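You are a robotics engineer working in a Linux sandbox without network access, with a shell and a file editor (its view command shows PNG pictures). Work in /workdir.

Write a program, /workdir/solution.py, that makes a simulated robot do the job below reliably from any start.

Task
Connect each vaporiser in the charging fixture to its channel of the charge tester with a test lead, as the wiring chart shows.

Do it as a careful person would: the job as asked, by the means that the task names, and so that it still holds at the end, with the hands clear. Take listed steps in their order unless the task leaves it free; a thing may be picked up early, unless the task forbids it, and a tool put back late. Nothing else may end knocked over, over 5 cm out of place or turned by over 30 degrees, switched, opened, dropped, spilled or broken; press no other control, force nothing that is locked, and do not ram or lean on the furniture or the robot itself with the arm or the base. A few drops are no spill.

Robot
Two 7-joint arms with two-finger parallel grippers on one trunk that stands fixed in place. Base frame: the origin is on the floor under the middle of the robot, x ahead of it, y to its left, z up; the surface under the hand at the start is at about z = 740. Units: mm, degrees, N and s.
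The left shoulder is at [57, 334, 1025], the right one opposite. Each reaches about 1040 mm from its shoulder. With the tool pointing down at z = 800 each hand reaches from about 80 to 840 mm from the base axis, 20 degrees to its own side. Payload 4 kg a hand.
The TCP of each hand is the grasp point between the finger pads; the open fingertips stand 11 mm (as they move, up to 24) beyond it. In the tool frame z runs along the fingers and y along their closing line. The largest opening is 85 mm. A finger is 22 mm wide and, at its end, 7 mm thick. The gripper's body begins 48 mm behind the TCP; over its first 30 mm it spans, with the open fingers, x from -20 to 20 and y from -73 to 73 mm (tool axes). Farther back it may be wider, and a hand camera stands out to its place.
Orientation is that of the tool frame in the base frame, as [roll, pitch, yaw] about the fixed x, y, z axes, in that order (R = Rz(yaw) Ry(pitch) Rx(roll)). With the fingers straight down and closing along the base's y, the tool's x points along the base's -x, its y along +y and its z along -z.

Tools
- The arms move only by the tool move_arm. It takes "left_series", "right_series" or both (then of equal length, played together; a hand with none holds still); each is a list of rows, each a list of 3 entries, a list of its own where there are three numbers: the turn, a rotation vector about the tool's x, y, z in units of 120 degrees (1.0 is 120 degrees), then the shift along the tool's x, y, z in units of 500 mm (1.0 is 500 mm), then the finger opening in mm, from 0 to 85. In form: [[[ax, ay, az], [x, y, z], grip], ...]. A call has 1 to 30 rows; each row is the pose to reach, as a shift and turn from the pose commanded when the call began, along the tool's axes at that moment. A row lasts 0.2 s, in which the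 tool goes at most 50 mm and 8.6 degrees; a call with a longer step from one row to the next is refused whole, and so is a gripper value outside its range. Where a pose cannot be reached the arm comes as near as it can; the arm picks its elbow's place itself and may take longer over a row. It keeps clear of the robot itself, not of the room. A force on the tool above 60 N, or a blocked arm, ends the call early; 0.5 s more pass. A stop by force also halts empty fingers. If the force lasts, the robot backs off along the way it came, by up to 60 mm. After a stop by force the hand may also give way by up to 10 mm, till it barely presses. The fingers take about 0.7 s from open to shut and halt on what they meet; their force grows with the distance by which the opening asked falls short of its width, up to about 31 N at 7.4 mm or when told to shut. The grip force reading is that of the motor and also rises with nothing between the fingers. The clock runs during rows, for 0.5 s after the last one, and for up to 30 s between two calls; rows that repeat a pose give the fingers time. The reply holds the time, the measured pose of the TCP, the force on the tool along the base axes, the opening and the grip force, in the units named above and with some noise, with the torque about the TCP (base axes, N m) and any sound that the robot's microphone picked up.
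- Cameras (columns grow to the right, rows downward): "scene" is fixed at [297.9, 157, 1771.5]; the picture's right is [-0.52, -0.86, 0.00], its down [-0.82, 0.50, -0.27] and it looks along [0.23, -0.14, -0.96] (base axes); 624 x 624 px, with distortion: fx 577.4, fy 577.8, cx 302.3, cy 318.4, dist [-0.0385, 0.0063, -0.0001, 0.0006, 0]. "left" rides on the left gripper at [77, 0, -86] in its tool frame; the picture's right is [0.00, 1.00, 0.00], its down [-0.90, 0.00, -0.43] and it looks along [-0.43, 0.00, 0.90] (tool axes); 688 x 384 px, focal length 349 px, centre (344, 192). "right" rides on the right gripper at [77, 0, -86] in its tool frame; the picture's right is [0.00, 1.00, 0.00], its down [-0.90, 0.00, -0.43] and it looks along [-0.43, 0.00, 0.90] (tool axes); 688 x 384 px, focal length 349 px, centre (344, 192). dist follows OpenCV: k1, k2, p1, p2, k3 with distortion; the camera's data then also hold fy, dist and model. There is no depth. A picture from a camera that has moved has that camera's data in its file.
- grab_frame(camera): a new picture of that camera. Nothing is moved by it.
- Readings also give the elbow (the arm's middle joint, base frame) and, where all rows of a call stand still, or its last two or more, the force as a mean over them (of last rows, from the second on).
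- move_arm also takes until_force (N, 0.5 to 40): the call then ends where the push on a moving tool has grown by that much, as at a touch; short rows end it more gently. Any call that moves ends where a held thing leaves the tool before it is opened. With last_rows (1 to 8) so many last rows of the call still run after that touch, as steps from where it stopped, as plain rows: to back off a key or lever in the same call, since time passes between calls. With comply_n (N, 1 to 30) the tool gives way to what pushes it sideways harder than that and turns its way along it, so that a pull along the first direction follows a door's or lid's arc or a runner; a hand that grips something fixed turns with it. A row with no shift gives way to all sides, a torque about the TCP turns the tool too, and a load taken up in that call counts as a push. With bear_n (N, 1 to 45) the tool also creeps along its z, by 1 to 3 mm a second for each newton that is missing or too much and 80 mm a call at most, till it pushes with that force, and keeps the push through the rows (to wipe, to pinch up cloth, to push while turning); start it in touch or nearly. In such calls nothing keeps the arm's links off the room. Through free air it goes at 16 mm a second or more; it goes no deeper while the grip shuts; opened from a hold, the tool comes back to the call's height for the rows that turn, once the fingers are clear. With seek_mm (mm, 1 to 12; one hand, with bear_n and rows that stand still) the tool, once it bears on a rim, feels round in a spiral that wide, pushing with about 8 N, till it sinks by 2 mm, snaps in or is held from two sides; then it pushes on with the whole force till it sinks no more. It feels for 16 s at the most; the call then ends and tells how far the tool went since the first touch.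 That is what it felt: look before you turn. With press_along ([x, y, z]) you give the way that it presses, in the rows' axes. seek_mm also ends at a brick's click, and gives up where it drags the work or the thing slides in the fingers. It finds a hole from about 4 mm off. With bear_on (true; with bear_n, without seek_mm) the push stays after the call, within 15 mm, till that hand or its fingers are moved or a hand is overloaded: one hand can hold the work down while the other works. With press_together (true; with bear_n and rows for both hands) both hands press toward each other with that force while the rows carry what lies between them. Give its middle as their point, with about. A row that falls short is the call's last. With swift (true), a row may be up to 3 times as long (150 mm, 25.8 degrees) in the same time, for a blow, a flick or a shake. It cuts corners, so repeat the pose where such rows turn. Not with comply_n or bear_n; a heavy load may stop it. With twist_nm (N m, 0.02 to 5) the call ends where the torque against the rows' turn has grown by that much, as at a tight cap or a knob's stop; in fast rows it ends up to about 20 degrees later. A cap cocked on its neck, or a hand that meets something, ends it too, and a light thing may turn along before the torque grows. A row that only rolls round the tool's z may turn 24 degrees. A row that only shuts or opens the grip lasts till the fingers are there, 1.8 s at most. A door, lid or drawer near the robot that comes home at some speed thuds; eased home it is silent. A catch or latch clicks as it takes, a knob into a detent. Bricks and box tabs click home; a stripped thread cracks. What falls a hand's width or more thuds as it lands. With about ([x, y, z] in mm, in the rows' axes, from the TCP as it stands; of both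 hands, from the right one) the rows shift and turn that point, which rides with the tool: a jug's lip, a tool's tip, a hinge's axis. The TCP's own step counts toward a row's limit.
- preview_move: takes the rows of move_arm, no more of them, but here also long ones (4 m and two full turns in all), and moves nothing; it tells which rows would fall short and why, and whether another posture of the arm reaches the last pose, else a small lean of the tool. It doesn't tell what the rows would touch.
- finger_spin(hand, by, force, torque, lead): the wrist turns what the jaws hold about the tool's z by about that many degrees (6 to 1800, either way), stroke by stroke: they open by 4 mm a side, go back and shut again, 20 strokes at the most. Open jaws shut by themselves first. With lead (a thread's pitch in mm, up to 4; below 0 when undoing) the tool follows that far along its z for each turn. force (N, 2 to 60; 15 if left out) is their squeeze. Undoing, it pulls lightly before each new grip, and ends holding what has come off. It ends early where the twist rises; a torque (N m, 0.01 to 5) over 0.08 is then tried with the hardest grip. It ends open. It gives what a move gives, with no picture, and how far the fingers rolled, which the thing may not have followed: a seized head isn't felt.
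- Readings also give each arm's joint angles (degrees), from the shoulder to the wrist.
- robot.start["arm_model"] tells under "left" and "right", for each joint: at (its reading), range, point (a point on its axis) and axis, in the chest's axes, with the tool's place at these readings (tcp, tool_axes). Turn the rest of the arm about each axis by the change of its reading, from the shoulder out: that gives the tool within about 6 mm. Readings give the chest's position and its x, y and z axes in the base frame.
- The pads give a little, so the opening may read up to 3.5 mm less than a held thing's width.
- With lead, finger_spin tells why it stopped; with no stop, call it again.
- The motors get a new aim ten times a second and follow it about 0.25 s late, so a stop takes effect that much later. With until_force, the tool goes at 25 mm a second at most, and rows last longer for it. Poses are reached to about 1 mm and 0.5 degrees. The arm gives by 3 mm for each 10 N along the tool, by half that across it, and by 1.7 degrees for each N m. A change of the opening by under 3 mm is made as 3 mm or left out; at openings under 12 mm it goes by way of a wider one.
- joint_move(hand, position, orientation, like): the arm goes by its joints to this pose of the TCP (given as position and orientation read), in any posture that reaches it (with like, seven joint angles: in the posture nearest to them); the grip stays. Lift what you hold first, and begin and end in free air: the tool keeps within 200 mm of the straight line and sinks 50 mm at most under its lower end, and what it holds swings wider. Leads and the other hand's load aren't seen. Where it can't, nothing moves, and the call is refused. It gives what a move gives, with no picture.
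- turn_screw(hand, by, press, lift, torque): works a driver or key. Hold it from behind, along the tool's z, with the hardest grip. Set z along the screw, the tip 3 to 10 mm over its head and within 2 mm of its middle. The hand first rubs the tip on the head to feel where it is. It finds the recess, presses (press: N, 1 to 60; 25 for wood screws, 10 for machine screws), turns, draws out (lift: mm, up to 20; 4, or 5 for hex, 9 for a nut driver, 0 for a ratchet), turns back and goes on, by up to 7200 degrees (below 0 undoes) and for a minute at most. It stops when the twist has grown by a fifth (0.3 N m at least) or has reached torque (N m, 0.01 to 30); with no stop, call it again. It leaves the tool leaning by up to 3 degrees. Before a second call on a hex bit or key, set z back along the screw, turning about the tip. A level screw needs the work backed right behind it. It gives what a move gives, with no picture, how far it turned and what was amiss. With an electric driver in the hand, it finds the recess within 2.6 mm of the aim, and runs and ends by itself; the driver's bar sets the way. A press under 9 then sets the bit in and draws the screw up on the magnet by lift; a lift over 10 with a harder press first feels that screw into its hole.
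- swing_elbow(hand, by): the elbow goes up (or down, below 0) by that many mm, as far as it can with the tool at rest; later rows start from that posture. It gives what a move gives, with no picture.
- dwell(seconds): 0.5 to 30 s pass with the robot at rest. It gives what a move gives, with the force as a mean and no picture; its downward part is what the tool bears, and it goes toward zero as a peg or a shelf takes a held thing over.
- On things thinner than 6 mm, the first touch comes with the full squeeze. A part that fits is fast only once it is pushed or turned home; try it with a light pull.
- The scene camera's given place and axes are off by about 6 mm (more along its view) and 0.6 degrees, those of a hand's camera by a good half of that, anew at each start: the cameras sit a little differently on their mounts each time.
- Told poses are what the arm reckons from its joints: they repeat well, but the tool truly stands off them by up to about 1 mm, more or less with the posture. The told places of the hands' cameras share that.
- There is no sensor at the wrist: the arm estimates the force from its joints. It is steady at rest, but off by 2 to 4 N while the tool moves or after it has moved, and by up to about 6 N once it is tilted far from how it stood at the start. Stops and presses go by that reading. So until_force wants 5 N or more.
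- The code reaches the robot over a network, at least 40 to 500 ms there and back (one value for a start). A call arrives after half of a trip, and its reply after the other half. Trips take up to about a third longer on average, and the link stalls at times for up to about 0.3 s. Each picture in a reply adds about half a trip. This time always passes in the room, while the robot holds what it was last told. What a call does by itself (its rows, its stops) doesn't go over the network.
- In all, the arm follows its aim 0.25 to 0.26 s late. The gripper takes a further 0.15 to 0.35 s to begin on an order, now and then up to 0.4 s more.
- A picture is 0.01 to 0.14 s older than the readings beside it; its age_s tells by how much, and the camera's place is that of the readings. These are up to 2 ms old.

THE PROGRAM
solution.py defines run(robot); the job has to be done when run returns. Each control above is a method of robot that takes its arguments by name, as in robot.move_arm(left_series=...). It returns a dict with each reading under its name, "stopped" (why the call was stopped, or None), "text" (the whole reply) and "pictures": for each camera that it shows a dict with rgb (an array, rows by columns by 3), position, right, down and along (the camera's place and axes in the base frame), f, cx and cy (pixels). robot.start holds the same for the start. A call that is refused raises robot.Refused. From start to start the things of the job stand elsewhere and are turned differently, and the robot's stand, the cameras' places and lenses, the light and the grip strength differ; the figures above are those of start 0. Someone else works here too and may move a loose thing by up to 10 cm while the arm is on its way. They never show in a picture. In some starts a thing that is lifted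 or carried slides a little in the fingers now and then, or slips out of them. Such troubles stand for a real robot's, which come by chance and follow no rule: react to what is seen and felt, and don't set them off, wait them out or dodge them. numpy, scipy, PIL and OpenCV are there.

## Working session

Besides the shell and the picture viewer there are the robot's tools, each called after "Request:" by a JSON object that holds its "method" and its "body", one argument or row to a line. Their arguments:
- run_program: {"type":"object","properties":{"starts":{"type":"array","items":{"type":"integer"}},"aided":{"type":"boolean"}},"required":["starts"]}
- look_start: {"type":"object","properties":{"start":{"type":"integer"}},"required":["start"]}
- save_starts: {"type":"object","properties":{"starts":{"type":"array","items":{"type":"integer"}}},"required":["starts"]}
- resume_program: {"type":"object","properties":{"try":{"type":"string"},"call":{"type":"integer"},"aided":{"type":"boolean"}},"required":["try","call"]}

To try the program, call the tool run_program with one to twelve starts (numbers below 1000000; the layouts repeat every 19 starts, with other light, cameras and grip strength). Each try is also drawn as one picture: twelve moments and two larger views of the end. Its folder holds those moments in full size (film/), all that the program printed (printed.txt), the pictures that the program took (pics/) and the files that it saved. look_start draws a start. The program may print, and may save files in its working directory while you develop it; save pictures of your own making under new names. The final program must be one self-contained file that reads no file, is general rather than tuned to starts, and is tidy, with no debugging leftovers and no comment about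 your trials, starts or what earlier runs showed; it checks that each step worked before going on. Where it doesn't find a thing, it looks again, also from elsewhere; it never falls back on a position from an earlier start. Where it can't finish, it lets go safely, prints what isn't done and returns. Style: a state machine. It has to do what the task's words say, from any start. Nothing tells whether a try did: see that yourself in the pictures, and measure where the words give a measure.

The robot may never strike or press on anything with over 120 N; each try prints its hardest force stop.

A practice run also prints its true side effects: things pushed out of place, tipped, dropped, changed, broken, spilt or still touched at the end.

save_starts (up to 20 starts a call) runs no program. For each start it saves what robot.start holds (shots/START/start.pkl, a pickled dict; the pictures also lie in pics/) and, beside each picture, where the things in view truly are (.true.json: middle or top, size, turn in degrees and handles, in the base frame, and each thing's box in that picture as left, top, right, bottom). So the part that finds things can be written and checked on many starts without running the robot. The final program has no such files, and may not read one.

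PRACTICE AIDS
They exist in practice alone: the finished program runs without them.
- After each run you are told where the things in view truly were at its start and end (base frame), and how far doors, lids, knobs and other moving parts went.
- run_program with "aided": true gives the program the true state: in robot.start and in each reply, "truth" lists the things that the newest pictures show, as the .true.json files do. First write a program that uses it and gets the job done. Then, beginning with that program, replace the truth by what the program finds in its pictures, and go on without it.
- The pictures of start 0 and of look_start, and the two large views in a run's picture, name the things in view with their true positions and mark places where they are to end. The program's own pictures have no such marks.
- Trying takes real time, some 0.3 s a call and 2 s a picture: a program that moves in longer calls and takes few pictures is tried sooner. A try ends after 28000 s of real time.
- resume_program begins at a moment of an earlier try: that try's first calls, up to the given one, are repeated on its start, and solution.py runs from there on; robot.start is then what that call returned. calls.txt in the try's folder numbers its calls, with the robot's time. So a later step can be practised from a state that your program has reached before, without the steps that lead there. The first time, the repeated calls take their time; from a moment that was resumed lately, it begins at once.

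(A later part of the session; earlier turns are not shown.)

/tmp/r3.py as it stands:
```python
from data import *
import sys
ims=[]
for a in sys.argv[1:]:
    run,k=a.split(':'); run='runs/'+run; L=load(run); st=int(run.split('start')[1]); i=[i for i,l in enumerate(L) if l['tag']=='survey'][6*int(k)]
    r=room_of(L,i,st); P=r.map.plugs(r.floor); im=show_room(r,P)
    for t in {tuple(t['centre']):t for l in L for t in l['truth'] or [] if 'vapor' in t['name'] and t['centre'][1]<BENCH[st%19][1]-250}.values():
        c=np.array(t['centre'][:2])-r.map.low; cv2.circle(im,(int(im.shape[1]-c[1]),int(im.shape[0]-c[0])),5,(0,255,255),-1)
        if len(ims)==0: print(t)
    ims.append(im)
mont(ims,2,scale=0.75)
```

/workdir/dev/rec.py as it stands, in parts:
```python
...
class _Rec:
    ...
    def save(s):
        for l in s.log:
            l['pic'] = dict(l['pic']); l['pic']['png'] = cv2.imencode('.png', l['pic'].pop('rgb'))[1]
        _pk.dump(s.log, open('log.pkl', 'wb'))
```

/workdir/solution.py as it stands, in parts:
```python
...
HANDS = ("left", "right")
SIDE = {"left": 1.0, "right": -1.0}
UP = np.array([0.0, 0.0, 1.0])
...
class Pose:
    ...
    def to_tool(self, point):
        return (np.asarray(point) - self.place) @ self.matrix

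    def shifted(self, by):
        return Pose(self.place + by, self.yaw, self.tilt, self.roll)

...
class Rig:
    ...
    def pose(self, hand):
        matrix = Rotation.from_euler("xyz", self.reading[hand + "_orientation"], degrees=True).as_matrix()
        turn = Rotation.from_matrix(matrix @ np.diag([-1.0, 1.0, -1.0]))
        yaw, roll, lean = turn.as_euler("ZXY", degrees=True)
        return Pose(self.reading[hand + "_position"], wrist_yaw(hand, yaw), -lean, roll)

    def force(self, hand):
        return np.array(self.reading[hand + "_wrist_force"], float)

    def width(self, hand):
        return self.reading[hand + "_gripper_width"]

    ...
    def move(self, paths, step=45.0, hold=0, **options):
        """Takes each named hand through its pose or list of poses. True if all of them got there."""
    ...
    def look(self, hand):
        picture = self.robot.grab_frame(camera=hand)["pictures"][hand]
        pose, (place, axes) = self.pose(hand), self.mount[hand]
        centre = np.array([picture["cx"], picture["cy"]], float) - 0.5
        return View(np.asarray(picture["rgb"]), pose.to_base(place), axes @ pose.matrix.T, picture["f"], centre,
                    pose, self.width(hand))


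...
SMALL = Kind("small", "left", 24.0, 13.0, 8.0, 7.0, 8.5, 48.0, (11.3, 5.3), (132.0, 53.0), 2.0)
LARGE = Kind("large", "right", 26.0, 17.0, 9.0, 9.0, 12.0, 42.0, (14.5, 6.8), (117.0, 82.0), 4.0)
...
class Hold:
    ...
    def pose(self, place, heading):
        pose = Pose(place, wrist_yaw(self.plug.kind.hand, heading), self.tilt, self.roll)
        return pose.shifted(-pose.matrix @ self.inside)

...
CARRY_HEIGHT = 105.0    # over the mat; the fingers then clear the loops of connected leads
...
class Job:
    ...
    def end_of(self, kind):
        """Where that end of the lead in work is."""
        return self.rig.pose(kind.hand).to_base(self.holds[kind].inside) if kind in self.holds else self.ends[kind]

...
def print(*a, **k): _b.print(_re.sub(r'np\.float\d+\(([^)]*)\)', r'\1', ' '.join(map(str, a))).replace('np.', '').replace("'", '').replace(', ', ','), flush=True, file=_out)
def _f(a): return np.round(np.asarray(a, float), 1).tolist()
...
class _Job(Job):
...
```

Request:
{"method": "resume_program", "body": {
  "try": "028_start56",
  "call": 163,
  "aided": true
}}

```text
start 56: the program ran to its end; ended at 302 s after 48 calls; force stops 0; side effects: none; picture: runs/029_start56/film.png
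truly, at the start (base frame, mm): test lead middle [420.0, 30.0, 742.0]; small plug middle [422.0, 259.0, 744.0], turned -1.0 degrees; large plug middle [417.0, -200.0, 744.0], turned 179.0 degrees; test lead middle [586.0, -124.0, 749.0]; small plug middle [667.0, 76.0, 794.0], turned -33.0 degrees; large plug middle [538.0, -348.0, 744.0], turned 173.0 degrees; test lead middle [466.0, -64.0, 742.0]; small plug middle [480.0, 164.0, 744.0], turned -3.0 degrees; large plug middle [454.0, -295.0, 744.0], turned 177.0 degrees; test lead middle [566.0, -68.0, 743.0]; small plug middle [551.0, 158.0, 744.0], turned 4.0 degrees; large plug middle [589.0, -294.0, 744.0], turned 179.0 degrees; test lead middle [617.0, 30.0, 742.0]; small plug middle [629.0, 259.0, 744.0], turned -2.0 degrees; large plug middle [606.0, -200.0, 744.0], turned 178.0 degrees; pink vaporiser middle [642.0, -415.0, 795.0], turned -96.0 degrees
truly, at the end (base frame, mm): test lead middle [420.0, 30.0, 742.0]; small plug middle [422.0, 259.0, 744.0], turned -1.0 degrees; large plug middle [417.0, -200.0, 744.0], turned 179.0 degrees; test lead middle [532.0, -53.0, 759.0]; small plug middle [644.0, 44.0, 780.0], turned 90.0 degrees; large plug middle [644.0, -145.0, 780.0], turned 90.0 degrees; test lead middle [466.0, -64.0, 742.0]; small plug middle [480.0, 164.0, 744.0], turned -3.0 degrees; large plug middle [454.0, -295.0, 744.0], turned 177.0 degrees; test lead middle [484.0, -49.0, 745.0]; small plug middle [550.0, 161.0, 744.0], turned -22.0 degrees; large plug middle [539.0, -233.0, 744.0], turned -117.0 degrees; test lead middle [563.0, 49.0, 742.0]; small plug middle [577.0, 260.0, 744.0], turned 18.0 degrees; large plug middle [529.0, -170.0, 744.0], turned -172.0 degrees; wiring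 chart middle [860.0, -96.0, 873.0], turned -88.0 degrees
```

```bash
cd /workdir; cut -c1-200 runs/029_start56/log.txt; ./build 1 9 16
```

```text
    leads [([(422,259,0.99),(416,-200,0.98)],True_),([(577,260,0.98),(528,-169,0.99)],True_),([(480,164,0.96),(453,-294,0.99)],False_),([(551,159,0.96),(538,-228,0.99)],False_),([(503,210,0.94),(500,-
[58] 248s choose -> pick (False_,False_,[([503.9,208.7,765.6] y88 t0 r0,23.0,0),([500.5,-243.0,765.6] y-90 t0 r0,27.0,0)])
[70] 264s pick -> lift ([([503.7,208.2,765.6] y89 t0 r0,23.0,0.94),([500.8,-243.0,765.6] y-92 t0 r0,27.0,0.97)],[13.0,16.9])
[72] 267s lift -> tug 
[75] 271s tug -> gauge 
    G s t0 r0 [None,0.7]  
    G l t0 r0 [0.2]  
    G l t0 r0 [0.2]  
real 104
```

Request:
{"method": "run_program", "body": {
  "starts": [52,56,4,12,7,18,29,35],
  "aided": true
}}

```text
start 52: the program ran to its end; ended at 486 s after 370 calls; force stops 0; side effects: none; picture: runs/030_start52/film.png
truly, at the start (base frame, mm): test lead middle [432.0, -42.0, 743.0]; small plug middle [389.0, 181.0, 744.0], turned 11.0 degrees; large plug middle [472.0, -268.0, 744.0], turned -170.0 degrees; test lead middle [424.0, 46.0, 742.0]; small plug middle [461.0, 271.0, 744.0], turned -9.0 degrees; large plug middle [387.0, -181.0, 744.0], turned 171.0 degrees; test lead middle [585.0, -13.0, 742.0]; small plug middle [613.0, 214.0, 744.0], turned -7.0 degrees; large plug middle [559.0, -243.0, 744.0], turned 173.0 degrees; test lead middle [534.0, 39.0, 742.0]; small plug middle [551.0, 267.0, 744.0], turned -4.0 degrees; large plug middle [517.0, -192.0, 744.0], turned 176.0 degrees; test lead middle [626.0, 66.0, 742.0]; small plug middle [629.0, 294.0, 744.0], turned -1.0 degrees; large plug middle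 [621.0, -165.0, 744.0], turned 179.0 degrees; pink vaporiser middle [642.0, -365.0, 795.0], turned -96.0 degrees
truly, at the end (base frame, mm): test lead middle [541.0, 122.0, 757.0]; small plug middle [644.0, 238.0, 780.0], turned -90.0 degrees; large plug middle [644.0, -11.0, 780.0], turned -90.0 degrees; test lead middle [561.0, 118.0, 763.0]; small plug middle [643.0, 286.0, 780.0], turned -89.0 degrees; large plug middle [644.0, -53.0, 780.0], turned -90.0 degrees; test lead middle [533.0, 5.0, 753.0]; small plug middle [643.0, 94.0, 779.0], turned -91.0 degrees; large plug middle [644.0, -95.0, 780.0], turned -90.0 degrees; test lead middle [559.0, 27.0, 759.0]; small plug middle [644.0, 190.0, 780.0], turned -90.0 degrees; large plug middle [644.0, -137.0, 779.0], turned -90.0 degrees; test lead middle [559.0, -18.0, 756.0]; small plug middle [644.0, 142.0, 780.0], turned -90.0 degrees; large plug middle [644.0, -179.0, 780.0], turned -90.0 degrees; pink vaporiser middle [642.0, -365.0, 795.0], turned -96.0 degrees

start 56: the program ran to its end; ended at 603 s after 467 calls; force stops 0; side effects: none; picture: runs/030_start56/film.png
truly, at the start (base frame, mm): test lead middle [420.0, 30.0, 742.0]; small plug middle [422.0, 259.0, 744.0], turned -1.0 degrees; large plug middle [417.0, -200.0, 744.0], turned 179.0 degrees; test lead middle [586.0, -124.0, 749.0]; small plug middle [667.0, 76.0, 794.0], turned -33.0 degrees; large plug middle [538.0, -348.0, 744.0], turned 173.0 degrees; test lead middle [466.0, -64.0, 742.0]; small plug middle [480.0, 164.0, 744.0], turned -3.0 degrees; large plug middle [454.0, -295.0, 744.0], turned 177.0 degrees; test lead middle [566.0, -68.0, 743.0]; small plug middle [551.0, 158.0, 744.0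], turned 4.0 degrees; large plug middle [589.0, -294.0, 744.0], turned 179.0 degrees; test lead middle [617.0, 30.0, 742.0]; small plug middle [629.0, 259.0, 744.0], turned -2.0 degrees; large plug middle [606.0, -200.0, 744.0], turned 178.0 degrees; pink vaporiser middle [642.0, -415.0, 795.0], turned -96.0 degrees
truly, at the end (base frame, mm): test lead middle [563.0, 72.0, 765.0]; small plug middle [644.0, 236.0, 780.0], turned -90.0 degrees; large plug middle [644.0, -103.0, 780.0], turned -90.0 degrees; test lead middle [560.0, -61.0, 755.0]; small plug middle [644.0, 92.0, 780.0], turned -90.0 degrees; large plug middle [643.0, -227.0, 780.0], turned -94.0 degrees; test lead middle [541.0, 66.0, 756.0]; small plug middle [644.0, 188.0, 780.0], turned -90.0 degrees; large plug middle [644.0, -61.0, 780.0], turned -90.0 degrees; test lead middle [533.0, -57.0, 757.0]; small plug middle [644.0, 44.0, 780.0], turned -90.0 degrees; large plug middle [644.0, -145.0, 780.0], turned -90.0 degrees; test lead middle [563.0, -26.0, 756.0]; small plug middle [644.0, 140.0, 780.0], turned -90.0 degrees; large plug middle [644.0, -187.0, 780.0], turned -90.0 degrees; pink vaporiser middle [642.0, -415.0, 795.0], turned -96.0 degrees

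start 4: the program ran to its end; ended at 402 s after 304 calls; force stops 0; side effects: none; picture: runs/030_start4/film.png
truly, at the start (base frame, mm): test lead middle [352.0, -7.0, 742.0]; small plug middle [343.0, 221.0, 744.0], turned 2.0 degrees; large plug middle [361.0, -238.0, 744.0], turned -178.0 degrees; test lead middle [397.0, -16.0, 742.0]; small plug middle [392.0, 213.0, 744.0], turned 2.0 degrees; large plug middle [404.0, -247.0, 744.0], turned -179.0 degrees; test lead middle [443.0, 17.0, 742.0]; small plug middle [433.0, 245.0, 744.0], turned 3.0 degrees; large plug middle [456.0, -214.0, 744.0], turned -177.0 degrees; test lead middle [590.0, -98.0, 742.0]; small plug middle [583.0, 130.0, 746.0], turned 7.0 degrees; large plug middle [592.0, -329.0, 744.0], turned -177.0 degrees; test lead middle [572.0, -23.0, 742.0]; small plug middle [571.0, 205.0, 744.0], turned 1.0 degrees; large plug middle [570.0, -253.0, 744.0], turned 179.0 degrees; folded work shirt middle [616.0, 508.0, 769.0], turned -89.0 degrees
truly, at the end (base frame, mm): test lead middle [513.0, 70.0, 766.0]; small plug middle [594.0, 236.0, 780.0], turned -90.0 degrees; large plug middle [594.0, -103.0, 780.0], turned -90.0 degrees; test lead middle [491.0, 68.0, 756.0]; small plug middle [594.0, 188.0, 780.0], turned -90.0 degrees; large plug middle [594.0, -61.0, 780.0], turned -90.0 degrees; test lead middle [508.0, -20.0, 760.0]; small plug middle [594.0, 140.0, 780.0], turned -90.0 degrees; large plug middle [594.0, -187.0, 780.0], turned -90.0 degrees; test lead middle [483.0, -53.0, 753.0]; small plug middle [594.0, 44.0, 780.0], turned -90.0 degrees; large plug middle [594.0, -145.0, 780.0], turned -90.0 degrees; test lead middle [507.0, -68.0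, 758.0]; small plug middle [594.0, 92.0, 780.0], turned -89.0 degrees; large plug middle [594.0, -229.0, 780.0], turned -90.0 degrees; pink vaporiser middle [592.0, -415.0, 795.0], turned -96.0 degrees

start 12: the program ran to its end; ended at 402 s after 289 calls; force stops 0; side effects: none; picture: runs/030_start12/film.png
truly, at the start (base frame, mm): test lead middle [400.0, -73.0, 742.0]; small plug middle [378.0, 154.0, 744.0], turned 5.0 degrees; large plug middle [422.0, -303.0, 744.0], turned -175.0 degrees; test lead middle [520.0, -120.0, 742.0]; small plug middle [519.0, 109.0, 744.0], turned 1.0 degrees; large plug middle [524.0, -350.0, 744.0], turned -179.0 degrees; test lead middle [413.0, 14.0, 742.0]; small plug middle [381.0, 241.0, 744.0], turned 10.0 degrees; large plug middle [445.0, -215.0, 744.0], turned -172.0 degrees; test lead middle [484.0, -26.0, 742.0]; small plug middle [479.0, 203.0, 744.0], turned 1.0 degrees; large plug middle [489.0, -257.0, 744.0], turned -179.0 degrees; test lead middle [573.0, -48.0, 742.0]; small plug middle [583.0, 181.0, 744.0], turned -3.0 degrees; large plug middle [562.0, -278.0, 744.0], turned 177.0 degrees; pink vaporiser middle [592.0, -415.0, 795.0], turned -96.0 degrees
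truly, at the end (base frame, mm): test lead middle [512.0, 71.0, 764.0]; small plug middle [594.0, 236.0, 780.0], turned -90.0 degrees; large plug middle [594.0, -103.0, 780.0], turned -90.0 degrees; test lead middle [510.0, -64.0, 758.0]; small plug middle [594.0, 92.0, 780.0], turned -89.0 degrees; large plug middle [594.0, -229.0, 780.0], turned -90.0 degrees; test lead middle [491.0, 66.0, 756.0]; small plug middle [594.0, 188.0, 779.0], turned -90.0 degrees; large plug middle [594.0, -61.0, 780.0], turned -90.0 degrees; test lead middle [509.0, -20.0, 759.0]; small plug middle [594.0, 140.0, 780.0], turned -90.0 degrees; large plug middle [594.0, -187.0, 780.0], turned -90.0 degrees; test lead middle [484.0, -48.0, 753.0]; small plug middle [594.0, 44.0, 780.0], turned -90.0 degrees; large plug middle [594.0, -145.0, 780.0], turned -90.0 degrees; pink vaporiser middle [592.0, -415.0, 795.0], turned -96.0 degrees

start 7: the program ran to its end; ended at 419 s after 325 calls; force stops 0; side effects: none; picture: runs/030_start7/film.png
truly, at the start (base frame, mm): test lead middle [481.0, 17.0, 742.0]; small plug middle [520.0, 240.0, 744.0], turned -2.0 degrees; large plug middle [447.0, -211.0, 744.0], turned 170.0 degrees; test lead middle [503.0, -4.0, 743.0]; small plug middle [445.0, 217.0, 744.0], turned 16.0 degrees; large plug middle [562.0, -227.0, 744.0], turned -167.0 degrees; test lead middle [627.0, -18.0, 743.0]; small plug middle [646.0, 209.0, 746.0], turned -6.0 degrees; large plug middle [617.0, -249.0, 744.0], turned 177.0 degrees; test lead middle [537.0, 89.0, 743.0]; small plug middle [557.0, 316.0, 744.0], turned -5.0 degrees; large plug middle [517.0, -141.0, 745.0], turned 174.0 degrees; test lead middle [643.0, 47.0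, 743.0]; small plug middle [632.0, 275.0, 744.0], turned 3.0 degrees; large plug middle [654.0, -183.0, 744.0], turned -177.0 degrees; pink vaporiser middle [642.0, -315.0, 795.0], turned -96.0 degrees
truly, at the end (base frame, mm): test lead middle [540.0, 169.0, 758.0]; small plug middle [644.0, 288.0, 780.0], turned -90.0 degrees; large plug middle [644.0, 39.0, 780.0], turned -90.0 degrees; test lead middle [560.0, 85.0, 760.0]; small plug middle [644.0, 240.0, 780.0], turned -90.0 degrees; large plug middle [644.0, -87.0, 780.0], turned -90.0 degrees; test lead middle [535.0, 49.0, 753.0]; small plug middle [644.0, 144.0, 779.0], turned -90.0 degrees; large plug middle [644.0, -45.0, 780.0], turned -90.0 degrees; test lead middle [566.0, 166.0, 756.0]; small plug middle [644.0, 336.0, 780.0], turned -90.0 degrees; large plug middle [644.0, -3.0, 780.0], turned -90.0 degrees; test lead middle [557.0, 34.0, 759.0]; small plug middle [644.0, 192.0, 780.0], turned -90.0 degrees; large plug middle [644.0, -129.0, 780.0], turned -90.0 degrees; pink vaporiser middle [642.0, -315.0, 795.0], turned -96.0 degrees

start 18: the program ran to its end; ended at 391 s after 299 calls; force stops 0; side effects: none; picture: runs/030_start18/film.png
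truly, at the start (base frame, mm): test lead middle [420.0, 30.0, 742.0]; small plug middle [423.0, 259.0, 744.0], turned -1.0 degrees; large plug middle [417.0, -201.0, 744.0], turned 179.0 degrees; test lead middle [586.0, -125.0, 749.0]; small plug middle [667.0, 76.0, 794.0], turned -34.0 degrees; large plug middle [538.0, -348.0, 744.0], turned 173.0 degrees; test lead middle [466.0, -64.0, 742.0]; small plug middle [480.0, 164.0, 744.0], turned -3.0 degrees; large plug middle [454.0, -295.0, 744.0], turned 177.0 degrees; test lead middle [566.0, -68.0, 743.0]; small plug middle [551.0, 158.0, 744.0], turned 4.0 degrees; large plug middle [589.0, -295.0, 744.0], turned 179.0 degrees; test lead middle [617.0, 30.0, 742.0]; small plug middle [629.0, 258.0, 744.0], turned -2.0 degrees; large plug middle [606.0, -200.0, 744.0], turned 178.0 degrees; pink vaporiser middle [642.0, -415.0, 795.0], turned -96.0 degrees
truly, at the end (base frame, mm): test lead middle [563.0, 71.0, 765.0]; small plug middle [644.0, 236.0, 780.0], turned -90.0 degrees; large plug middle [644.0, -103.0, 780.0], turned -90.0 degrees; test lead middle [541.0, -74.0, 760.0]; small plug middle [644.0, 44.0, 780.0], turned -91.0 degrees; large plug middle [644.0, -145.0, 780.0], turned -89.0 degrees; test lead middle [541.0, 65.0, 756.0]; small plug middle [644.0, 188.0, 780.0], turned -89.0 degrees; large plug middle [644.0, -61.0, 780.0], turned -90.0 degrees; test lead middle [561.0, -22.0, 757.0]; small plug middle [644.0, 140.0, 780.0], turned -90.0 degrees; large plug middle [644.0, -187.0, 780.0], turned -90.0 degrees; test lead middle [558.0, -64.0, 756.0]; small plug middle [644.0, 92.0, 780.0], turned -89.0 degrees; large plug middle [644.0, -229.0, 780.0], turned -90.0 degrees; pink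 vaporiser middle [642.0, -415.0, 795.0], turned -96.0 degrees

start 29: the program ran to its end; ended at 332 s after 251 calls; force stops 0; side effects: none; picture: runs/030_start29/film.png
truly, at the start (base frame, mm): test lead middle [325.0, -92.0, 743.0]; small plug middle [368.0, 130.0, 744.0], turned -8.0 degrees; large plug middle [260.0, -306.0, 744.0], turned 179.0 degrees; test lead middle [304.0, -74.0, 743.0]; small plug middle [291.0, 153.0, 744.0], turned 3.0 degrees; large plug middle [314.0, -304.0, 744.0], turned 180.0 degrees; test lead middle [341.0, 10.0, 743.0]; small plug middle [326.0, 237.0, 744.0], turned 1.0 degrees; large plug middle [332.0, -220.0, 744.0], turned 172.0 degrees; test lead middle [431.0, -65.0, 742.0]; small plug middle [461.0, 161.0, 744.0], turned -8.0 degrees; large plug middle [403.0, -294.0, 744.0], turned 176.0 degrees; test lead middle [404.0, 11.0, 743.0]; small plug middle [387.0, 239.0, 744.0], turned 4.0 degrees; large plug middle [421.0, -219.0, 744.0], turned -177.0 degrees; pink vaporiser middle [492.0, -415.0, 795.0], turned -96.0 degrees
truly, at the end (base frame, mm): test lead middle [413.0, -14.0, 759.0]; small plug middle [494.0, 140.0, 780.0], turned -90.0 degrees; large plug middle [494.0, -187.0, 780.0], turned -91.0 degrees; test lead middle [413.0, 61.0, 760.0]; small plug middle [494.0, 236.0, 780.0], turned -90.0 degrees; large plug middle [494.0, -103.0, 780.0], turned -90.0 degrees; test lead middle [403.0, 55.0, 755.0]; small plug middle [494.0, 188.0, 780.0], turned -90.0 degrees; large plug middle [494.0, -61.0, 780.0], turned -90.0 degrees; test lead middle [387.0, -62.0, 753.0]; small plug middle [494.0, 44.0, 780.0], turned -90.0 degrees; large plug middle [494.0, -145.0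, 780.0], turned -90.0 degrees; test lead middle [409.0, -65.0, 756.0]; small plug middle [494.0, 92.0, 780.0], turned -90.0 degrees; large plug middle [494.0, -229.0, 780.0], turned -90.0 degrees; pink vaporiser middle [492.0, -415.0, 795.0], turned -96.0 degrees

start 35: the program ran to its end; ended at 348 s after 258 calls; force stops 0; side effects: none; picture: runs/030_start35/film.png
truly, at the start (base frame, mm): test lead middle [403.0, -9.0, 742.0]; small plug middle [433.0, 218.0, 744.0], turned -8.0 degrees; large plug middle [372.0, -238.0, 744.0], turned 173.0 degrees; test lead middle [393.0, 14.0, 743.0]; small plug middle [390.0, 238.0, 744.0], turned -9.0 degrees; large plug middle [393.0, -214.0, 744.0], turned 168.0 degrees; test lead middle [454.0, -77.0, 743.0]; small plug middle [514.0, 143.0, 744.0], turned -16.0 degrees; large plug middle [404.0, -303.0, 744.0], turned 166.0 degrees; test lead middle [567.0, -16.0, 742.0]; small plug middle [541.0, 212.0, 744.0], turned 6.0 degrees; large plug middle [592.0, -245.0, 744.0], turned -174.0 degrees; test lead middle [497.0, -51.0, 742.0]; small plug middle [476.0, 177.0, 744.0], turned 4.0 degrees; large plug middle [516.0, -281.0, 744.0], turned -175.0 degrees; pink vaporiser middle [642.0, -365.0, 795.0], turned -96.0 degrees
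truly, at the end (base frame, mm): test lead middle [562.0, 121.0, 764.0]; small plug middle [644.0, 286.0, 780.0], turned -90.0 degrees; large plug middle [644.0, -53.0, 780.0], turned -90.0 degrees; test lead middle [541.0, 119.0, 756.0]; small plug middle [644.0, 238.0, 780.0], turned -90.0 degrees; large plug middle [644.0, -11.0, 781.0], turned -90.0 degrees; test lead middle [561.0, 18.0, 759.0]; small plug middle [644.0, 190.0, 780.0], turned -90.0 degrees; large plug middle [644.0, -137.0, 780.0], turned -90.0 degrees; test lead middle [535.0, -2.0, 753.0]; small plug middle [644.0, 94.0, 780.0], turned -90.0 degrees; large plug middle [644.0, -95.0, 780.0], turned -90.0 degrees; test lead middle [558.0, -15.0, 758.0]; small plug middle [644.0, 142.0, 780.0], turned -90.0 degrees; large plug middle [644.0, -178.0, 780.0], turned -90.0 degrees; pink vaporiser middle [642.0, -365.0, 795.0], turned -96.0 degrees
```

```bash
cd /workdir; cat > dev/sum.sh <<'EOF'
#!/bin/bash
for d in "$@"; do s=${d##*start}; echo "== $d (layout $((s%19))) G: $(grep -E '^    G ' $d/log.txt | grep -E '\[(None,)*[0-9.]+\]  $' | sed -E 's/.*[,\[]([0-9.]+)\].*/\1/' | sort -n | tr '\n' ' ')"; grep -v "^    leads" $d/log.txt | grep -v -E '^    G .*\[(None,)*[0-9.]+\]  $' | grep -v "find_sockets -> read_wiring" | grep -v "pick -> lift" | grep -v "finish" | grep -v "lift -> tug" | grep -v "tug -> gauge" | grep -v "clear_up -> put_back" | grep -v "put_back -> clear_up" | grep -v "^real" | grep -v -E "choose -> pick \((True|False)_?,False_?,\[\([^)]*,[0-9]\),\([^)]*,[0-9]\)\]\)" | cut -c1-170; done
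EOF
dev/sum.sh runs/030_*
```

```text
== runs/030_start12 (layout 12) G: 0.1 0.2 0.2 0.3 0.3 0.3 0.4 0.4 0.4 0.7 0.7 0.7 
[29] 38s make_room -> rake ([562.2,-278.8,744.7],[567.5,-251.0,766.6] y-2 t25 r0,21.235819685124397)
[46] 64s make_room -> rake ([582.5,180.7,744.2],[580.8,153.7,766.2] y-3 t35 r0,51.521674476786984)
    G s t0 r0 [4.5,0.7]  
    G l t0 r0 [None,None,0.7] [0.4,0.4,-1.0] ([-0.2,-0.2,0.2],0,80)
    G l t0 r0 [None,None,0.7] [0.4,0.4,-1.0] ([-0.9,-0.2,-0.4],0,80)
== runs/030_start18 (layout 18) G: 0.1 0.1 0.1 0.2 0.2 0.4 0.5 0.5 0.6 0.6 0.6 0.6 0.9 0.9 1.1 
[27] 32s make_room -> rake ([604.7,-199.0,744.5],[609.5,-171.1,766.4] y-1 t25 r0,28.53297125380243)
[43] 56s make_room -> rake ([628.5,257.0,744.0],[631.6,229.8,766.4] y-2 t25 r0,48.33239254179034)
[58] 80s choose -> pick (False,False_,[([538.1,-344.3,764.9] y-100 t0 r0,27.0,0)])
[69] 96s pick -> tow ([([538.7,-343.9,764.9] y-99 t0 r0,27.0,0.92)],[16.7])
    tow large stuck [641.2,95.2,744.5] [[340.0,-334.9,894.5],[575.2,1.0,744.5]]
    set_down large [368.0,-339.0,744.5] anchor [575.2,1.0,744.5]
[76] 113s tow -> clear_up 
== runs/030_start29 (layout 10) G: 0.1 0.2 0.2 0.7 0.7 0.7 0.7 0.8 0.8 0.8 0.9 1.0 1.0 
    G s t0 r-2 [None,1.7,1.7] [-0.5,-0.6,-2.7] ([0.8,-0.1,1.4],0,82)
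    G l t0 r0 [4.6,0.6]  
[122] 153s choose -> pick (False_,False_,[([367.4,127.3,764.1] y82 t0 r0,23.0,0),([260.8,-291.9,765.1] y-90 t20 r-4,27.0,20)])
== runs/030_start35 (layout 16) G: 0.3 0.3 0.3 0.5 0.5 0.6 0.6 0.6 0.6 0.6 0.9 
    G l t0 r0 [1.4,1.4,1.4] [-0.6,-0.6,-0.5] ([1.6,-0.6,-0.3],-1,81)
    G s t0 r0 [1.6,1.6,1.6] [-0.2,-0.4,-4.0] ([0.4,0.5,0.1],0,84)
    G s t0 r0 [1.4,1.4,1.4] [-0.5,-0.5,-1.6] ([0.9,0.8,1.0],0,81)
    G s t0 r0 [1.6,1.6,1.6] [-0.1,-0.3,-5.1] ([0.7,-0.4,-0.9],0,84)
== runs/030_start4 (layout 4) G: 0.3 0.3 0.3 0.3 0.3 0.4 0.5 0.5 0.6 0.8 0.8 0.9 0.9 1.0 
[27] 31s make_room -> rake ([570.3,-252.5,744.4],[574.9,-224.5,766.3] y-0 t25 r0,39.24195837029038)
[44] 56s make_room -> rake ([571.5,203.7,743.9],[577.4,177.0,766.3] y4 t25 r0,42.3960807849943)
[61] 80s choose -> pick (True_,False_,[([591.5,-322.5,764.9] y-86 t0 r0,27.0,0)])
[70] 95s pick -> tow ([([591.0,-323.9,764.9] y-88 t0 r0,27.0,0.92)],[16.8])
    tow large stuck [581.8,129.1,743.9] [[289.3,-288.6,893.9],[524.5,47.2,743.9]]
    set_down large [330.0,-300.0,744.4] anchor [524.5,47.2,743.9]
[77] 112s tow -> clear_up 
    G s t0 r0 [1.6,1.6,1.6] [-0.6,-0.7,-1.1] ([0.8,-0.0,0.3],0,82)
== runs/030_start52 (layout 14) G: 0.3 0.3 0.3 0.3 0.5 0.6 0.6 0.6 0.6 0.7 0.9 1.2 
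[27] 33s make_room -> rake ([621.0,-163.5,744.4],[625.6,-135.5,766.3] y-0 t25 r0,30.69226036293321)
[42] 56s make_room -> rake ([629.0,292.0,743.9],[632.8,264.9,766.3] y-1 t25 r0,46.69226036293321)
    G s t0 r0 [1.5,1.5,1.5] [0.0,-0.2,-5.9] ([0.2,0.1,-1.3],0,85)
    G l t0 r0 [2.3,2.3,2.3] [-0.2,-0.4,-5.0] ([1.7,0.0,0.2],-1,83)
    G l t0 r0 [None,None,1.5] [0.4,0.2,-6.6] ([1.1,-0.6,-0.8],0,84)
    G l t-2 r0 [None,None,0.9] [0.5,0.4,-2.9] ([1.2,-0.6,-1.9],0,84)
    push large 0 0 False plug-socket [-18.2,0.1,1.6] tilt -4.4 [-4.6,-3.9,0.6]
[286] 380s insert -> gauge 
    G l t-2 r0 [None,None,1.7] [0.9,0.6,-8.7] ([1.4,-0.8,-2.6],0,89)
[293] 384s gauge -> clear_up 
[293] 384s clear_up -> unplug 
   [305] move_arm stopped: None heard: pop
[306] 401s unplug -> clear_up 
    put_back widths [13.0,16.9]
    ends [[527.2,255.2,745.1],[526.0,-208.6,747.3]]
    G s t0 r0 [1.8,1.8,2.1] [0.1,0.2,7.0] ([-1.5,0.4,2.6],0,73)
    G l t0 r0 [None,None,0.5] [0.1,0.1,-2.1] ([0.6,-0.1,0.7],0,80)
== runs/030_start56 (layout 18) G: 0.2 0.3 0.3 0.6 0.7 0.7 0.7 0.8 0.8 0.9 0.9 0.9 
[27] 33s make_room -> rake ([605.2,-199.3,744.8],[610.5,-171.5,766.7] y-2 t25 r0,28.07768588796273)
[44] 58s make_room -> rake ([629.8,258.3,744.3],[633.2,231.2,766.7] y-2 t25 r0,48.698869255176646)
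[61] 83s choose -> pick (False,False_,[([538.4,-344.5,765.2] y-99 t0 r0,27.0,0)])
[72] 100s pick -> tow ([([538.7,-343.8,765.2] y-98 t0 r0,27.0,0.96)],[16.9])
    tow large stuck [642.1,95.2,744.8] [[401.2,-421.4,894.8],[574.5,-49.8,744.8]]
    set_down large [401.0,-411.0,744.8] anchor [574.5,-49.8,744.8]
[80] 117s tow -> clear_up 
[89] 124s make_room -> rake ([597.6,-35.7,744.3],[587.6,-60.2,766.7] y-20 t25 r0,14.532320281482612)
   [165] move_arm stopped: stopped in row 4 (right hand): the held thing left the tool; the commanded pose is now the heard: None
[165] 226s lift -> clear_up 
    set_down small [521.0,246.0,744.3] anchor [572.3,-148.7,844.6]
    G s t0 r0 [1.5,1.5,1.5] [-0.9,-0.9,1.9] ([-0.6,0.8,1.2],0,77)
   [247] move_arm stopped: stopped in row 4 (right hand): the held thing left the tool; the commanded pose is now the heard: None
[247] 328s lift -> clear_up 
    set_down small [504.0,234.0,744.3] anchor [569.6,-158.7,827.7]
[280] 370s lift -> clear_up 
    set_down small [525.0,244.0,744.3] anchor [571.7,-151.3,845.4]
   [313] move_arm stopped: stopped in row 4 (right hand): the held thing left the tool; the commanded pose is now the heard: None
[313] 407s lift -> clear_up 
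    set_down small [518.0,249.0,744.3] anchor [571.2,-145.4,845.7]
    G s t0 r0 [1.7,1.7,1.7] [-0.3,-0.4,-4.1] ([-0.2,0.3,-0.8],0,83)
    G l t0 r0 [2.2,2.2,2.2] [-0.0,0.1,6.4] ([-0.0,-0.7,1.4],0,73)
== runs/030_start7 (layout 7) G: 0.4 0.4 0.4 0.4 0.4 0.4 0.4 0.7 0.7 0.7 0.7 0.9 1.1 
[27] 31s make_room -> rake ([632.0,275.5,743.8],[631.1,248.4,765.8] y3 t35 r0,51.228042814763626)
[44] 59s choose -> pick (True_,True,[([568.1,270.4,767.9] y108 t0 r0,23.0,9)])
[55] 77s pick -> tow ([([568.6,270.9,767.9] y107 t0 r0,23.0,0.88)],[12.9])
    tow small stuck [652.3,-173.2,744.3] [[342.6,269.2,894.3],[577.7,-66.7,744.3]]
    set_down small [368.0,272.0,743.8] anchor [577.7,-66.7,744.3]
[62] 93s tow -> clear_up 
[71] 100s choose -> pick (True_,False_,[([608.1,-233.5,764.8] y-74 t0 r0,27.0,0)])
[82] 116s pick -> tow ([([609.3,-234.4,764.8] y-75 t0 r0,27.0,0.96)],[16.8])
    tow large stuck [643.2,208.4,743.8] [[342.1,-221.7,893.8],[577.2,114.2,743.8]]
    set_down large [366.0,-226.0,744.3] anchor [577.2,114.2,743.8]
[89] 132s tow -> clear_up 
    G s t0 r0 [1.4,1.4,1.4] [-0.6,-0.6,-0.8] ([-0.2,0.0,0.6],1,80)
    G s t0 r0 [1.6,1.3,0.4] [-0.2,-0.3,0.3] ([-0.7,-0.6,0.0],0,80)
```

```bash
cd /workdir; sed -n '8,40p' runs/030_start56/log.txt | cut -c1-200 | grep -v "^    G"; ./py /tmp/r3.py 030_start56:3 030_start56:4 030_start56:5 030_start56:7 030_start56:8 030_start56:9 >/dev/null
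```

```text
    set_down large [401.0,-411.0,744.8] anchor [574.5,-49.8,744.8]
[80] 117s tow -> clear_up 
[89] 124s make_room -> rake ([597.6,-35.7,744.3],[587.6,-60.2,766.7] y-20 t25 r0,14.532320281482612)
    leads [([(578,263,0.99),(571,-194,0.89)],True_),([(422,259,0.98),(417,-200,0.98)],True_),([(551,157,0.98),(586,-296,0.86)],True_),([(480,163,0.98),(453,-293,0.99)],True_),([(583,-30,0.98),(400,-41
[106] 149s choose -> pick (True_,False_,[([552.1,155.3,765.3] y94 t0 r0,23.0,0),([586.4,-292.5,765.2] y-84 t0 r0,27.0,0)])
[118] 165s pick -> lift ([([551.9,155.3,765.3] y94 t0 r0,23.0,0.95),([586.5,-292.7,765.2] y-83 t0 r0,27.0,0.94)],[13.0,16.9])
    leads [([(578,263,0.99),(570,-194,0.99)],True_),([(422,258,0.98),(416,-199,0.98)],True_),([(583,-30,0.98),(399,-410,0.99)],True_),([(480,163,0.97),(453,-293,1.0)],True_)]
[151] 207s choose -> pick (True_,False,[([578.4,261.4,765.3] y82 t0 r0,23.0,0),([570.6,-190.0,765.2] y-88 t0 r0,27.0,0)])
[163] 224s pick -> lift ([([578.2,261.7,765.3] y82 t0 r0,23.0,0.93),([571.0,-189.3,765.2] y-88 t0 r0,27.0,0.97)],[13.0,16.9])
   [165] move_arm stopped: stopped in row 4 (right hand): the held thing left the tool; the commanded pose is now the heard: None
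[165] 226s lift -> clear_up 
    set_down small [521.0,246.0,744.3] anchor [572.3,-148.7,844.6]
    leads [([(423,259,0.99),(417,-199,0.98)],True_),([(480,163,0.98),(453,-293,1.0)],True_),([(587,-22,0.97),(400,-412,0.99)],True_),([(521,251,0.94),(573,-189,0.99)],True_)]
[184] 244s choose -> pick (True_,False,[([586.5,-23.7,765.3] y57 t0 r0,17.0,6),([402.1,-408.7,765.2] y-120 t0 r0,27.0,0)])
[196] 261s pick -> lift ([([584.9,-23.6,768.4] y56 t0 r0,23.0,0.88),([402.2,-408.4,765.2] y-118 t0 r0,27.0,0.98)],[13.3,17.3])
    leads [([(423,259,0.98),(417,-200,0.99)],True_),([(480,163,0.98),(453,-294,0.99)],True_),([(520,251,0.95),(573,-194,0.92)],True_)]
[233] 309s choose -> pick (True_,False_,[([521.6,249.9,765.3] y114 t0 r0,23.0,0),([573.0,-190.0,768.2] y-90 t0 r0,27.0,9)])
[245] 326s pick -> lift ([([521.8,249.8,765.3] y114 t0 r0,23.0,0.95),([573.7,-188.8,768.2] y-90 t0 r0,27.0,0.91)],[13.3,16.9])
   [247] move_arm stopped: stopped in row 4 (right hand): the held thing left the tool; the commanded pose is now the heard: None
[247] 328s lift -> clear_up 
    set_down small [504.0,234.0,744.3] anchor [569.6,-158.7,827.7]
    leads [([(422,259,0.98),(417,-199,0.98)],True_),([(480,163,0.98),(453,-293,0.99)],True_),([(502,239,0.98),(578,-194,0.94)],True_)]
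[266] 346s choose -> pick (True_,False_,[([503.8,238.0,765.3] y116 t0 r0,23.0,0),([579.3,-190.6,768.2] y-96 t0 r0,27.0,9)])
[278] 367s pick -> lift ([([504.2,237.9,765.3] y118 t0 r0,23.0,0.93),([579.9,-191.2,768.2] y-98 t0 r0,27.0,0.77)],[13.0,16.6])
[280] 370s lift -> clear_up 
    set_down small [525.0,244.0,744.3] anchor [571.7,-151.3,845.4]
    leads [([(422,259,0.98),(417,-199,0.98)],True_),([(480,163,0.98),(453,-293,0.99)],True_),([(523,248,0.95),(577,-190,0.92)],True_)]
```

View /workdir/v/a.png

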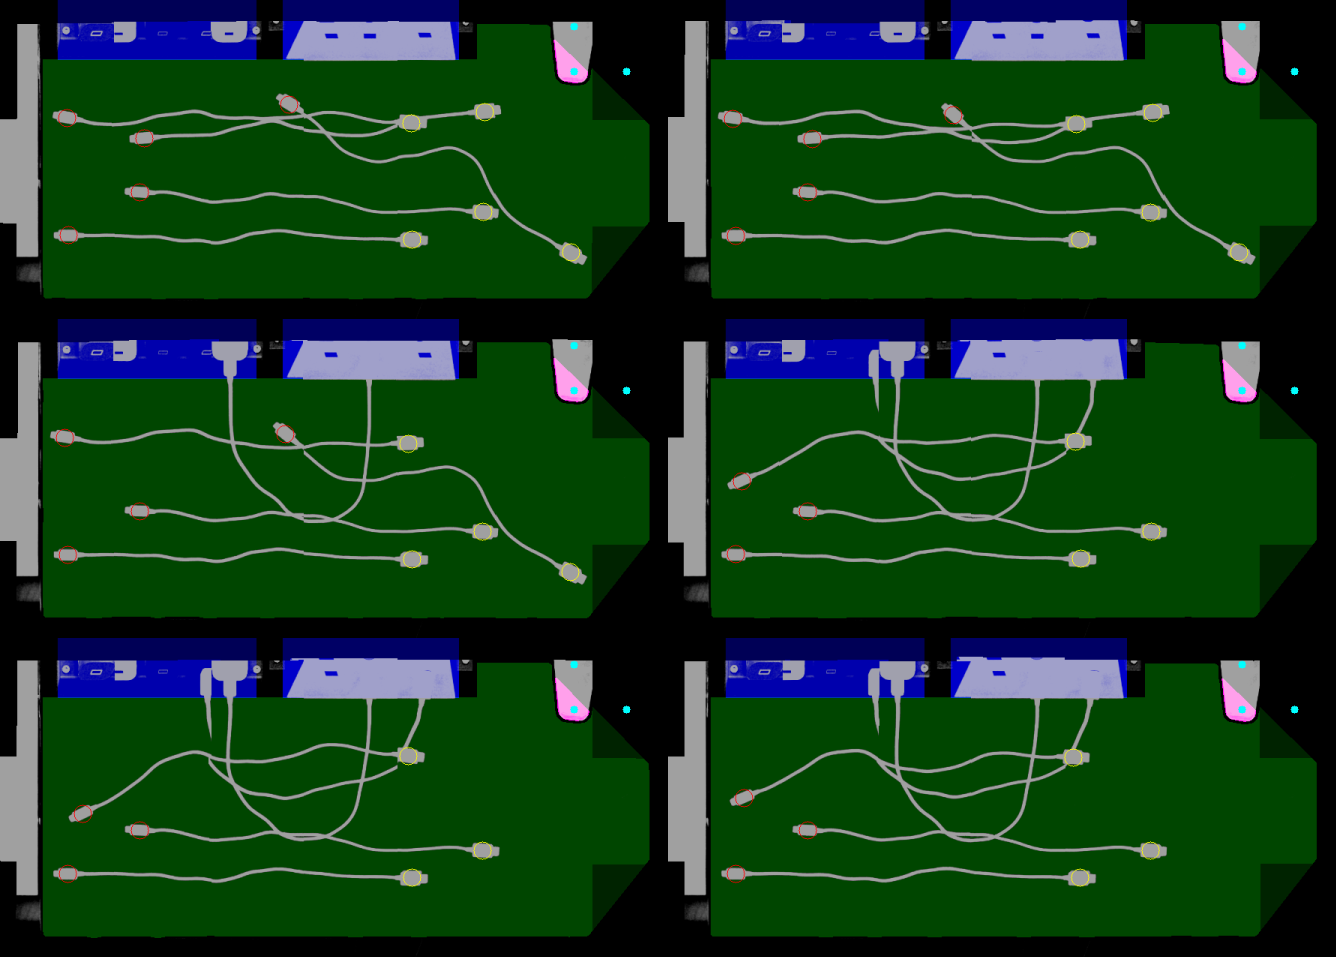

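```bash
cd /workdir; cat > dev/x4.py <<'EOF'
_RESUME = ('030_start56', 163, 'lift')
def _tr(s, hand, name, near):
    R = s.rig.robot; v = s.rig.look(hand)
    c = [t for t in R.truth or [] if t['name'] == name]
    if not c: return None
    t = min(c, key=lambda t: np.linalg.norm(np.array(t['centre']) - near))
    return _f(s.rig.pose(hand).to_tool(t['centre'])), t['yaw'], t['tilt']
def _x(s):
    rig, across = s.rig, s.holds[LARGE].plug.place - s.holds[SMALL].plug.place
    span = np.linalg.norm(across); inward = across / span * np.clip((span - 330.0) / 2.0, 0.0, 45.0)
    def tell(): print(_f(rig.pose('right').place), _f(rig.force('right')), rig.width('right'), _tr(s, 'right', 'large plug', s.end_of(LARGE)))
    tell()
    rig.move({hand: rig.pose(hand).shifted(25.0 * UP) for hand in HANDS}, step=25.0); tell()
    for k in range(5):
        rig.move({hand: rig.pose(hand).shifted((SIDE[hand] * inward + (CARRY_HEIGHT - 29.0) * UP) / 5) for hand in HANDS}, step=25.0); tell()
_x.__name__ = 'lift'
_Job.lift = _x
EOF
./build 1 9 16; cat dev/x4.py >> solution.py
```

```text
(no output)
```

Request:
{"method": "resume_program", "body": {
  "try": "030_start56",
  "call": 163,
  "aided": true
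}}

```text
start 56: the program ran to its end; ended at 231 s after 13 calls; force stops 0; side effects: test lead a is still touched; picture: runs/031_start56/film.png
truly, at the start (base frame, mm): test lead middle [420.0, 30.0, 742.0]; small plug middle [422.0, 259.0, 744.0], turned -1.0 degrees; large plug middle [417.0, -200.0, 744.0], turned 179.0 degrees; test lead middle [586.0, -124.0, 749.0]; small plug middle [667.0, 76.0, 794.0], turned -33.0 degrees; large plug middle [538.0, -348.0, 744.0], turned 173.0 degrees; test lead middle [466.0, -64.0, 742.0]; small plug middle [480.0, 164.0, 744.0], turned -3.0 degrees; large plug middle [454.0, -295.0, 744.0], turned 177.0 degrees; test lead middle [566.0, -68.0, 743.0]; small plug middle [551.0, 158.0, 744.0], turned 4.0 degrees; large plug middle [589.0, -294.0, 744.0], turned 179.0 degrees; test lead middle [617.0, 30.0, 742.0]; small plug middle [629.0, 259.0, 744.0], turned -2.0 degrees; large plug middle [606.0, -200.0, 744.0], turned 178.0 degrees; pink vaporiser middle [642.0, -415.0, 795.0], turned -96.0 degrees
truly, at the end (base frame, mm): test lead middle [420.0, 30.0, 742.0]; small plug middle [422.0, 259.0, 744.0], turned -1.0 degrees; large plug middle [417.0, -200.0, 744.0], turned 179.0 degrees; test lead middle [508.0, -226.0, 742.0]; small plug middle [586.0, -25.0, 745.0], turned -31.0 degrees; test lead middle [466.0, -64.0, 742.0]; small plug middle [480.0, 164.0, 744.0], turned -3.0 degrees; large plug middle [454.0, -295.0, 744.0], turned 177.0 degrees; test lead middle [531.0, -52.0, 760.0]; small plug middle [644.0, 44.0, 780.0], turned -90.0 degrees; large plug middle [644.0, -145.0, 781.0], turned -90.0 degrees; test lead middle [578.0, 26.0, 762.0]; small plug middle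 [577.0, 227.0, 831.0], turned -8.0 degrees; large plug middle [580.0, -195.0, 744.0], turned 180.0 degrees; pink vaporiser middle [642.0, -415.0, 795.0], turned -96.0 degrees; wiring chart middle [860.0, -96.0, 873.0], turned -88.0 degrees
```

```bash
cd /workdir; cat runs/031_start56/log.txt; python3 - <<'EOF'
from PIL import Image
import glob
fs = sorted(glob.glob('/workdir/runs/031_start56/pics/*right.png'))[-7:]
ims = [Image.open(f).crop((194, 0, 494, 384)) for f in fs[:6]]
o = Image.new('RGB', (300*len(ims), 384))
for i, m in enumerate(ims): o.paste(m, (300*i, 0))
o.save('/workdir/v/a.png')
EOF
```

```text
[571.8,-189.1,764.8] [1.3,1.7,0.3] 16.9 ([-4.9,0.1,19.8],-178.0,90)
[571.8,-188.9,790.6] [0.6,0.8,0.0] 16.9 ([-5.1,0.0,19.6],-178.0,90)
[571.9,-179.9,805.7] [1.9,0.7,0.1] 16.9 ([-5.1,-0.1,20.7],-178.0,90)
[572.2,-170.8,821.5] [0.7,1.6,0.9] 10.8 ([-24.3,6.9,77.5],180.0,90)
   [171] move_arm stopped: stopped in row 1 (right hand): the held thing left the tool; the commanded pose is now the heard: None
[572.5,-169.6,822.7] [1.1,0.8,0.9] 0.0 ([-25.7,6.6,78.7],180.0,90)
[572.2,-161.0,838.0] [0.9,-1.7,1.1] 0.0 ([-34.3,6.5,94.0],180.0,90)
[572.0,-151.1,853.5] [2.2,-0.5,1.1] 0.0 ([3.3,72.2,72.5],-90.0,88)
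[176] 231s lift -> None 
real 19
```

View /workdir/v/a.png

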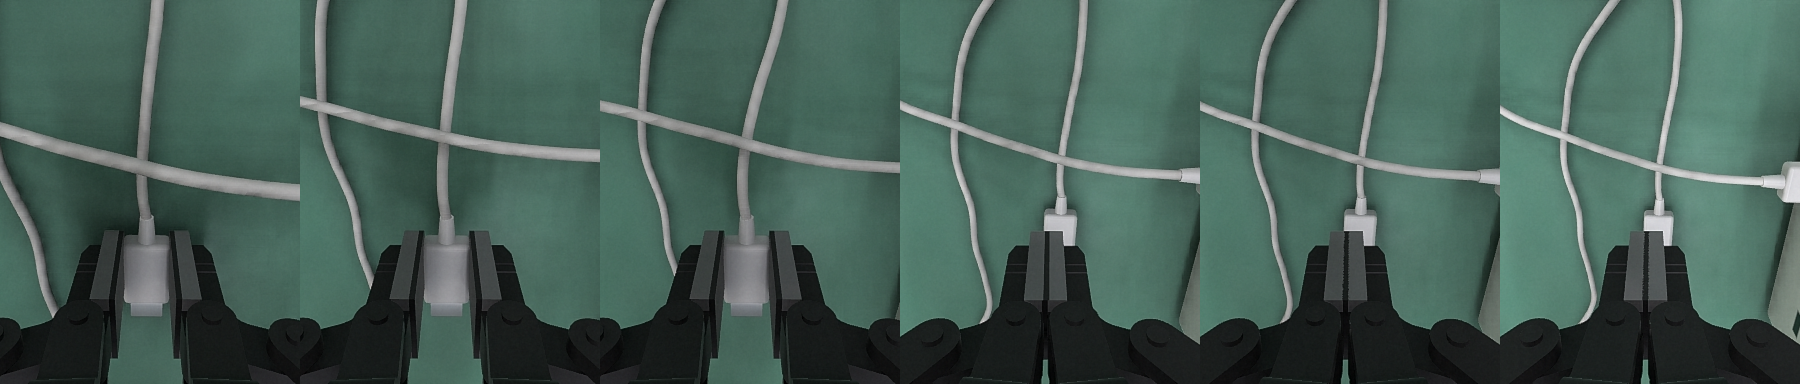

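```bash
cd /workdir; python3 - <<'EOF'
t = open('dev/x4.py').read()
t = t.replace("    rig.move({hand: rig.pose(hand).shifted(25.0 * UP) for hand in HANDS}, step=25.0); tell()\n", """    rig.move({hand: rig.pose(hand).shifted(12.0 * UP) for hand in HANDS}, step=25.0); tell()
    rig.move({hand: rig.pose(hand).shifted([-150.0, 0, 0]) for hand in HANDS}, step=25.0); tell()
    rig.move({hand: rig.pose(hand).shifted(13.0 * UP) for hand in HANDS}, step=25.0); tell()
""")
open('dev/x5.py', 'w').write(t)
EOF
./build 1 9 16; cat dev/x5.py >> solution.py
```

```text
(no output)
```

Request:
{"method": "resume_program", "body": {
  "try": "030_start56",
  "call": 163,
  "aided": true
}}

```text
start 56: the program ran to its end; ended at 235 s after 17 calls; force stops 0; side effects: test lead a is still touched; test lead b is still touched; picture: runs/032_start56/film.png
truly, at the start (base frame, mm): test lead middle [420.0, 30.0, 742.0]; small plug middle [422.0, 259.0, 744.0], turned -1.0 degrees; large plug middle [417.0, -200.0, 744.0], turned 179.0 degrees; test lead middle [586.0, -124.0, 749.0]; small plug middle [667.0, 76.0, 794.0], turned -33.0 degrees; large plug middle [538.0, -348.0, 744.0], turned 173.0 degrees; test lead middle [466.0, -64.0, 742.0]; small plug middle [480.0, 164.0, 744.0], turned -3.0 degrees; large plug middle [454.0, -295.0, 744.0], turned 177.0 degrees; test lead middle [566.0, -68.0, 743.0]; small plug middle [551.0, 158.0, 744.0], turned 4.0 degrees; large plug middle [589.0, -294.0, 744.0], turned 179.0 degrees; test lead middle [617.0, 30.0, 742.0]; small plug middle [629.0, 259.0, 744.0], turned -2.0 degrees; large plug middle [606.0, -200.0, 744.0], turned 178.0 degrees; pink vaporiser middle [642.0, -415.0, 795.0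], turned -96.0 degrees
truly, at the end (base frame, mm): test lead middle [420.0, 30.0, 742.0]; small plug middle [422.0, 259.0, 744.0], turned -1.0 degrees; large plug middle [417.0, -200.0, 744.0], turned 179.0 degrees; test lead middle [455.0, -205.0, 753.0]; small plug middle [530.0, -35.0, 747.0], turned -70.0 degrees; test lead middle [454.0, -63.0, 742.0]; large plug middle [452.0, -294.0, 744.0], turned 176.0 degrees; test lead middle [529.0, -51.0, 769.0]; small plug middle [644.0, 44.0, 780.0], turned -90.0 degrees; large plug middle [644.0, -145.0, 781.0], turned -90.0 degrees; test lead middle [432.0, 23.0, 788.0]; small plug middle [427.0, 218.0, 845.0], turned -8.0 degrees; large plug middle [423.0, -149.0, 845.0], turned -178.0 degrees; pink vaporiser middle [642.0, -415.0, 795.0], turned -96.0 degrees; folded work shirt middle [665.0, 508.0, 769.0], turned -89.0 degrees; folded work shirt middle [672.0, 511.0, 749.0], turned -91.0 degrees
```

```bash
cd /workdir; cat runs/032_start56/log.txt
```

```text
[571.8,-189.1,764.8] [1.3,1.7,0.3] 16.9 ([-4.9,0.1,19.8],-178.0,90)
[572.0,-189.1,777.4] [0.5,1.2,-0.5] 16.9 ([-4.9,-1.1,21.4],-178.0,90)
[421.5,-189.0,777.4] [1.9,1.7,0.7] 16.9 ([-5.0,0.3,21.4],-178.0,90)
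[421.1,-189.0,790.2] [2.3,2.5,0.9] 16.9 ([-5.0,-0.3,21.2],-178.0,90)
[422.3,-179.8,805.2] [1.2,-0.6,1.3] 16.9 ([-5.2,-0.5,20.2],-178.0,90)
[422.4,-171.0,820.7] [1.8,-0.2,0.6] 16.9 ([-5.0,-0.6,20.7],-178.0,90)
[421.9,-162.0,836.0] [1.6,0.8,1.0] 16.9 ([-6.0,-0.1,21.0],-178.0,90)
[421.9,-152.1,851.0] [0.5,0.1,0.7] 16.9 ([-5.9,-0.1,21.0],-178.0,90)
[422.7,-144.1,866.3] [0.8,0.5,-0.2] 16.9 ([-4.9,0.2,20.3],-178.0,90)
[180] 234s lift -> None 
real 41
```

```bash
cd /workdir; python3 - <<'EOF'
t = open('dev/x4.py').read()
t = t.replace("range(5)", "range(16)").replace("* UP) / 5)", "* UP) / 25)").replace("rig.width('right'),", "rig.width('right'), rig.reading['right_grasp_force'], rig.reading['clock'],")
open('dev/x5.py', 'w').write(t)
EOF
./build 1 9 16; cat dev/x5.py >> solution.py
```

```text
(no output)
```

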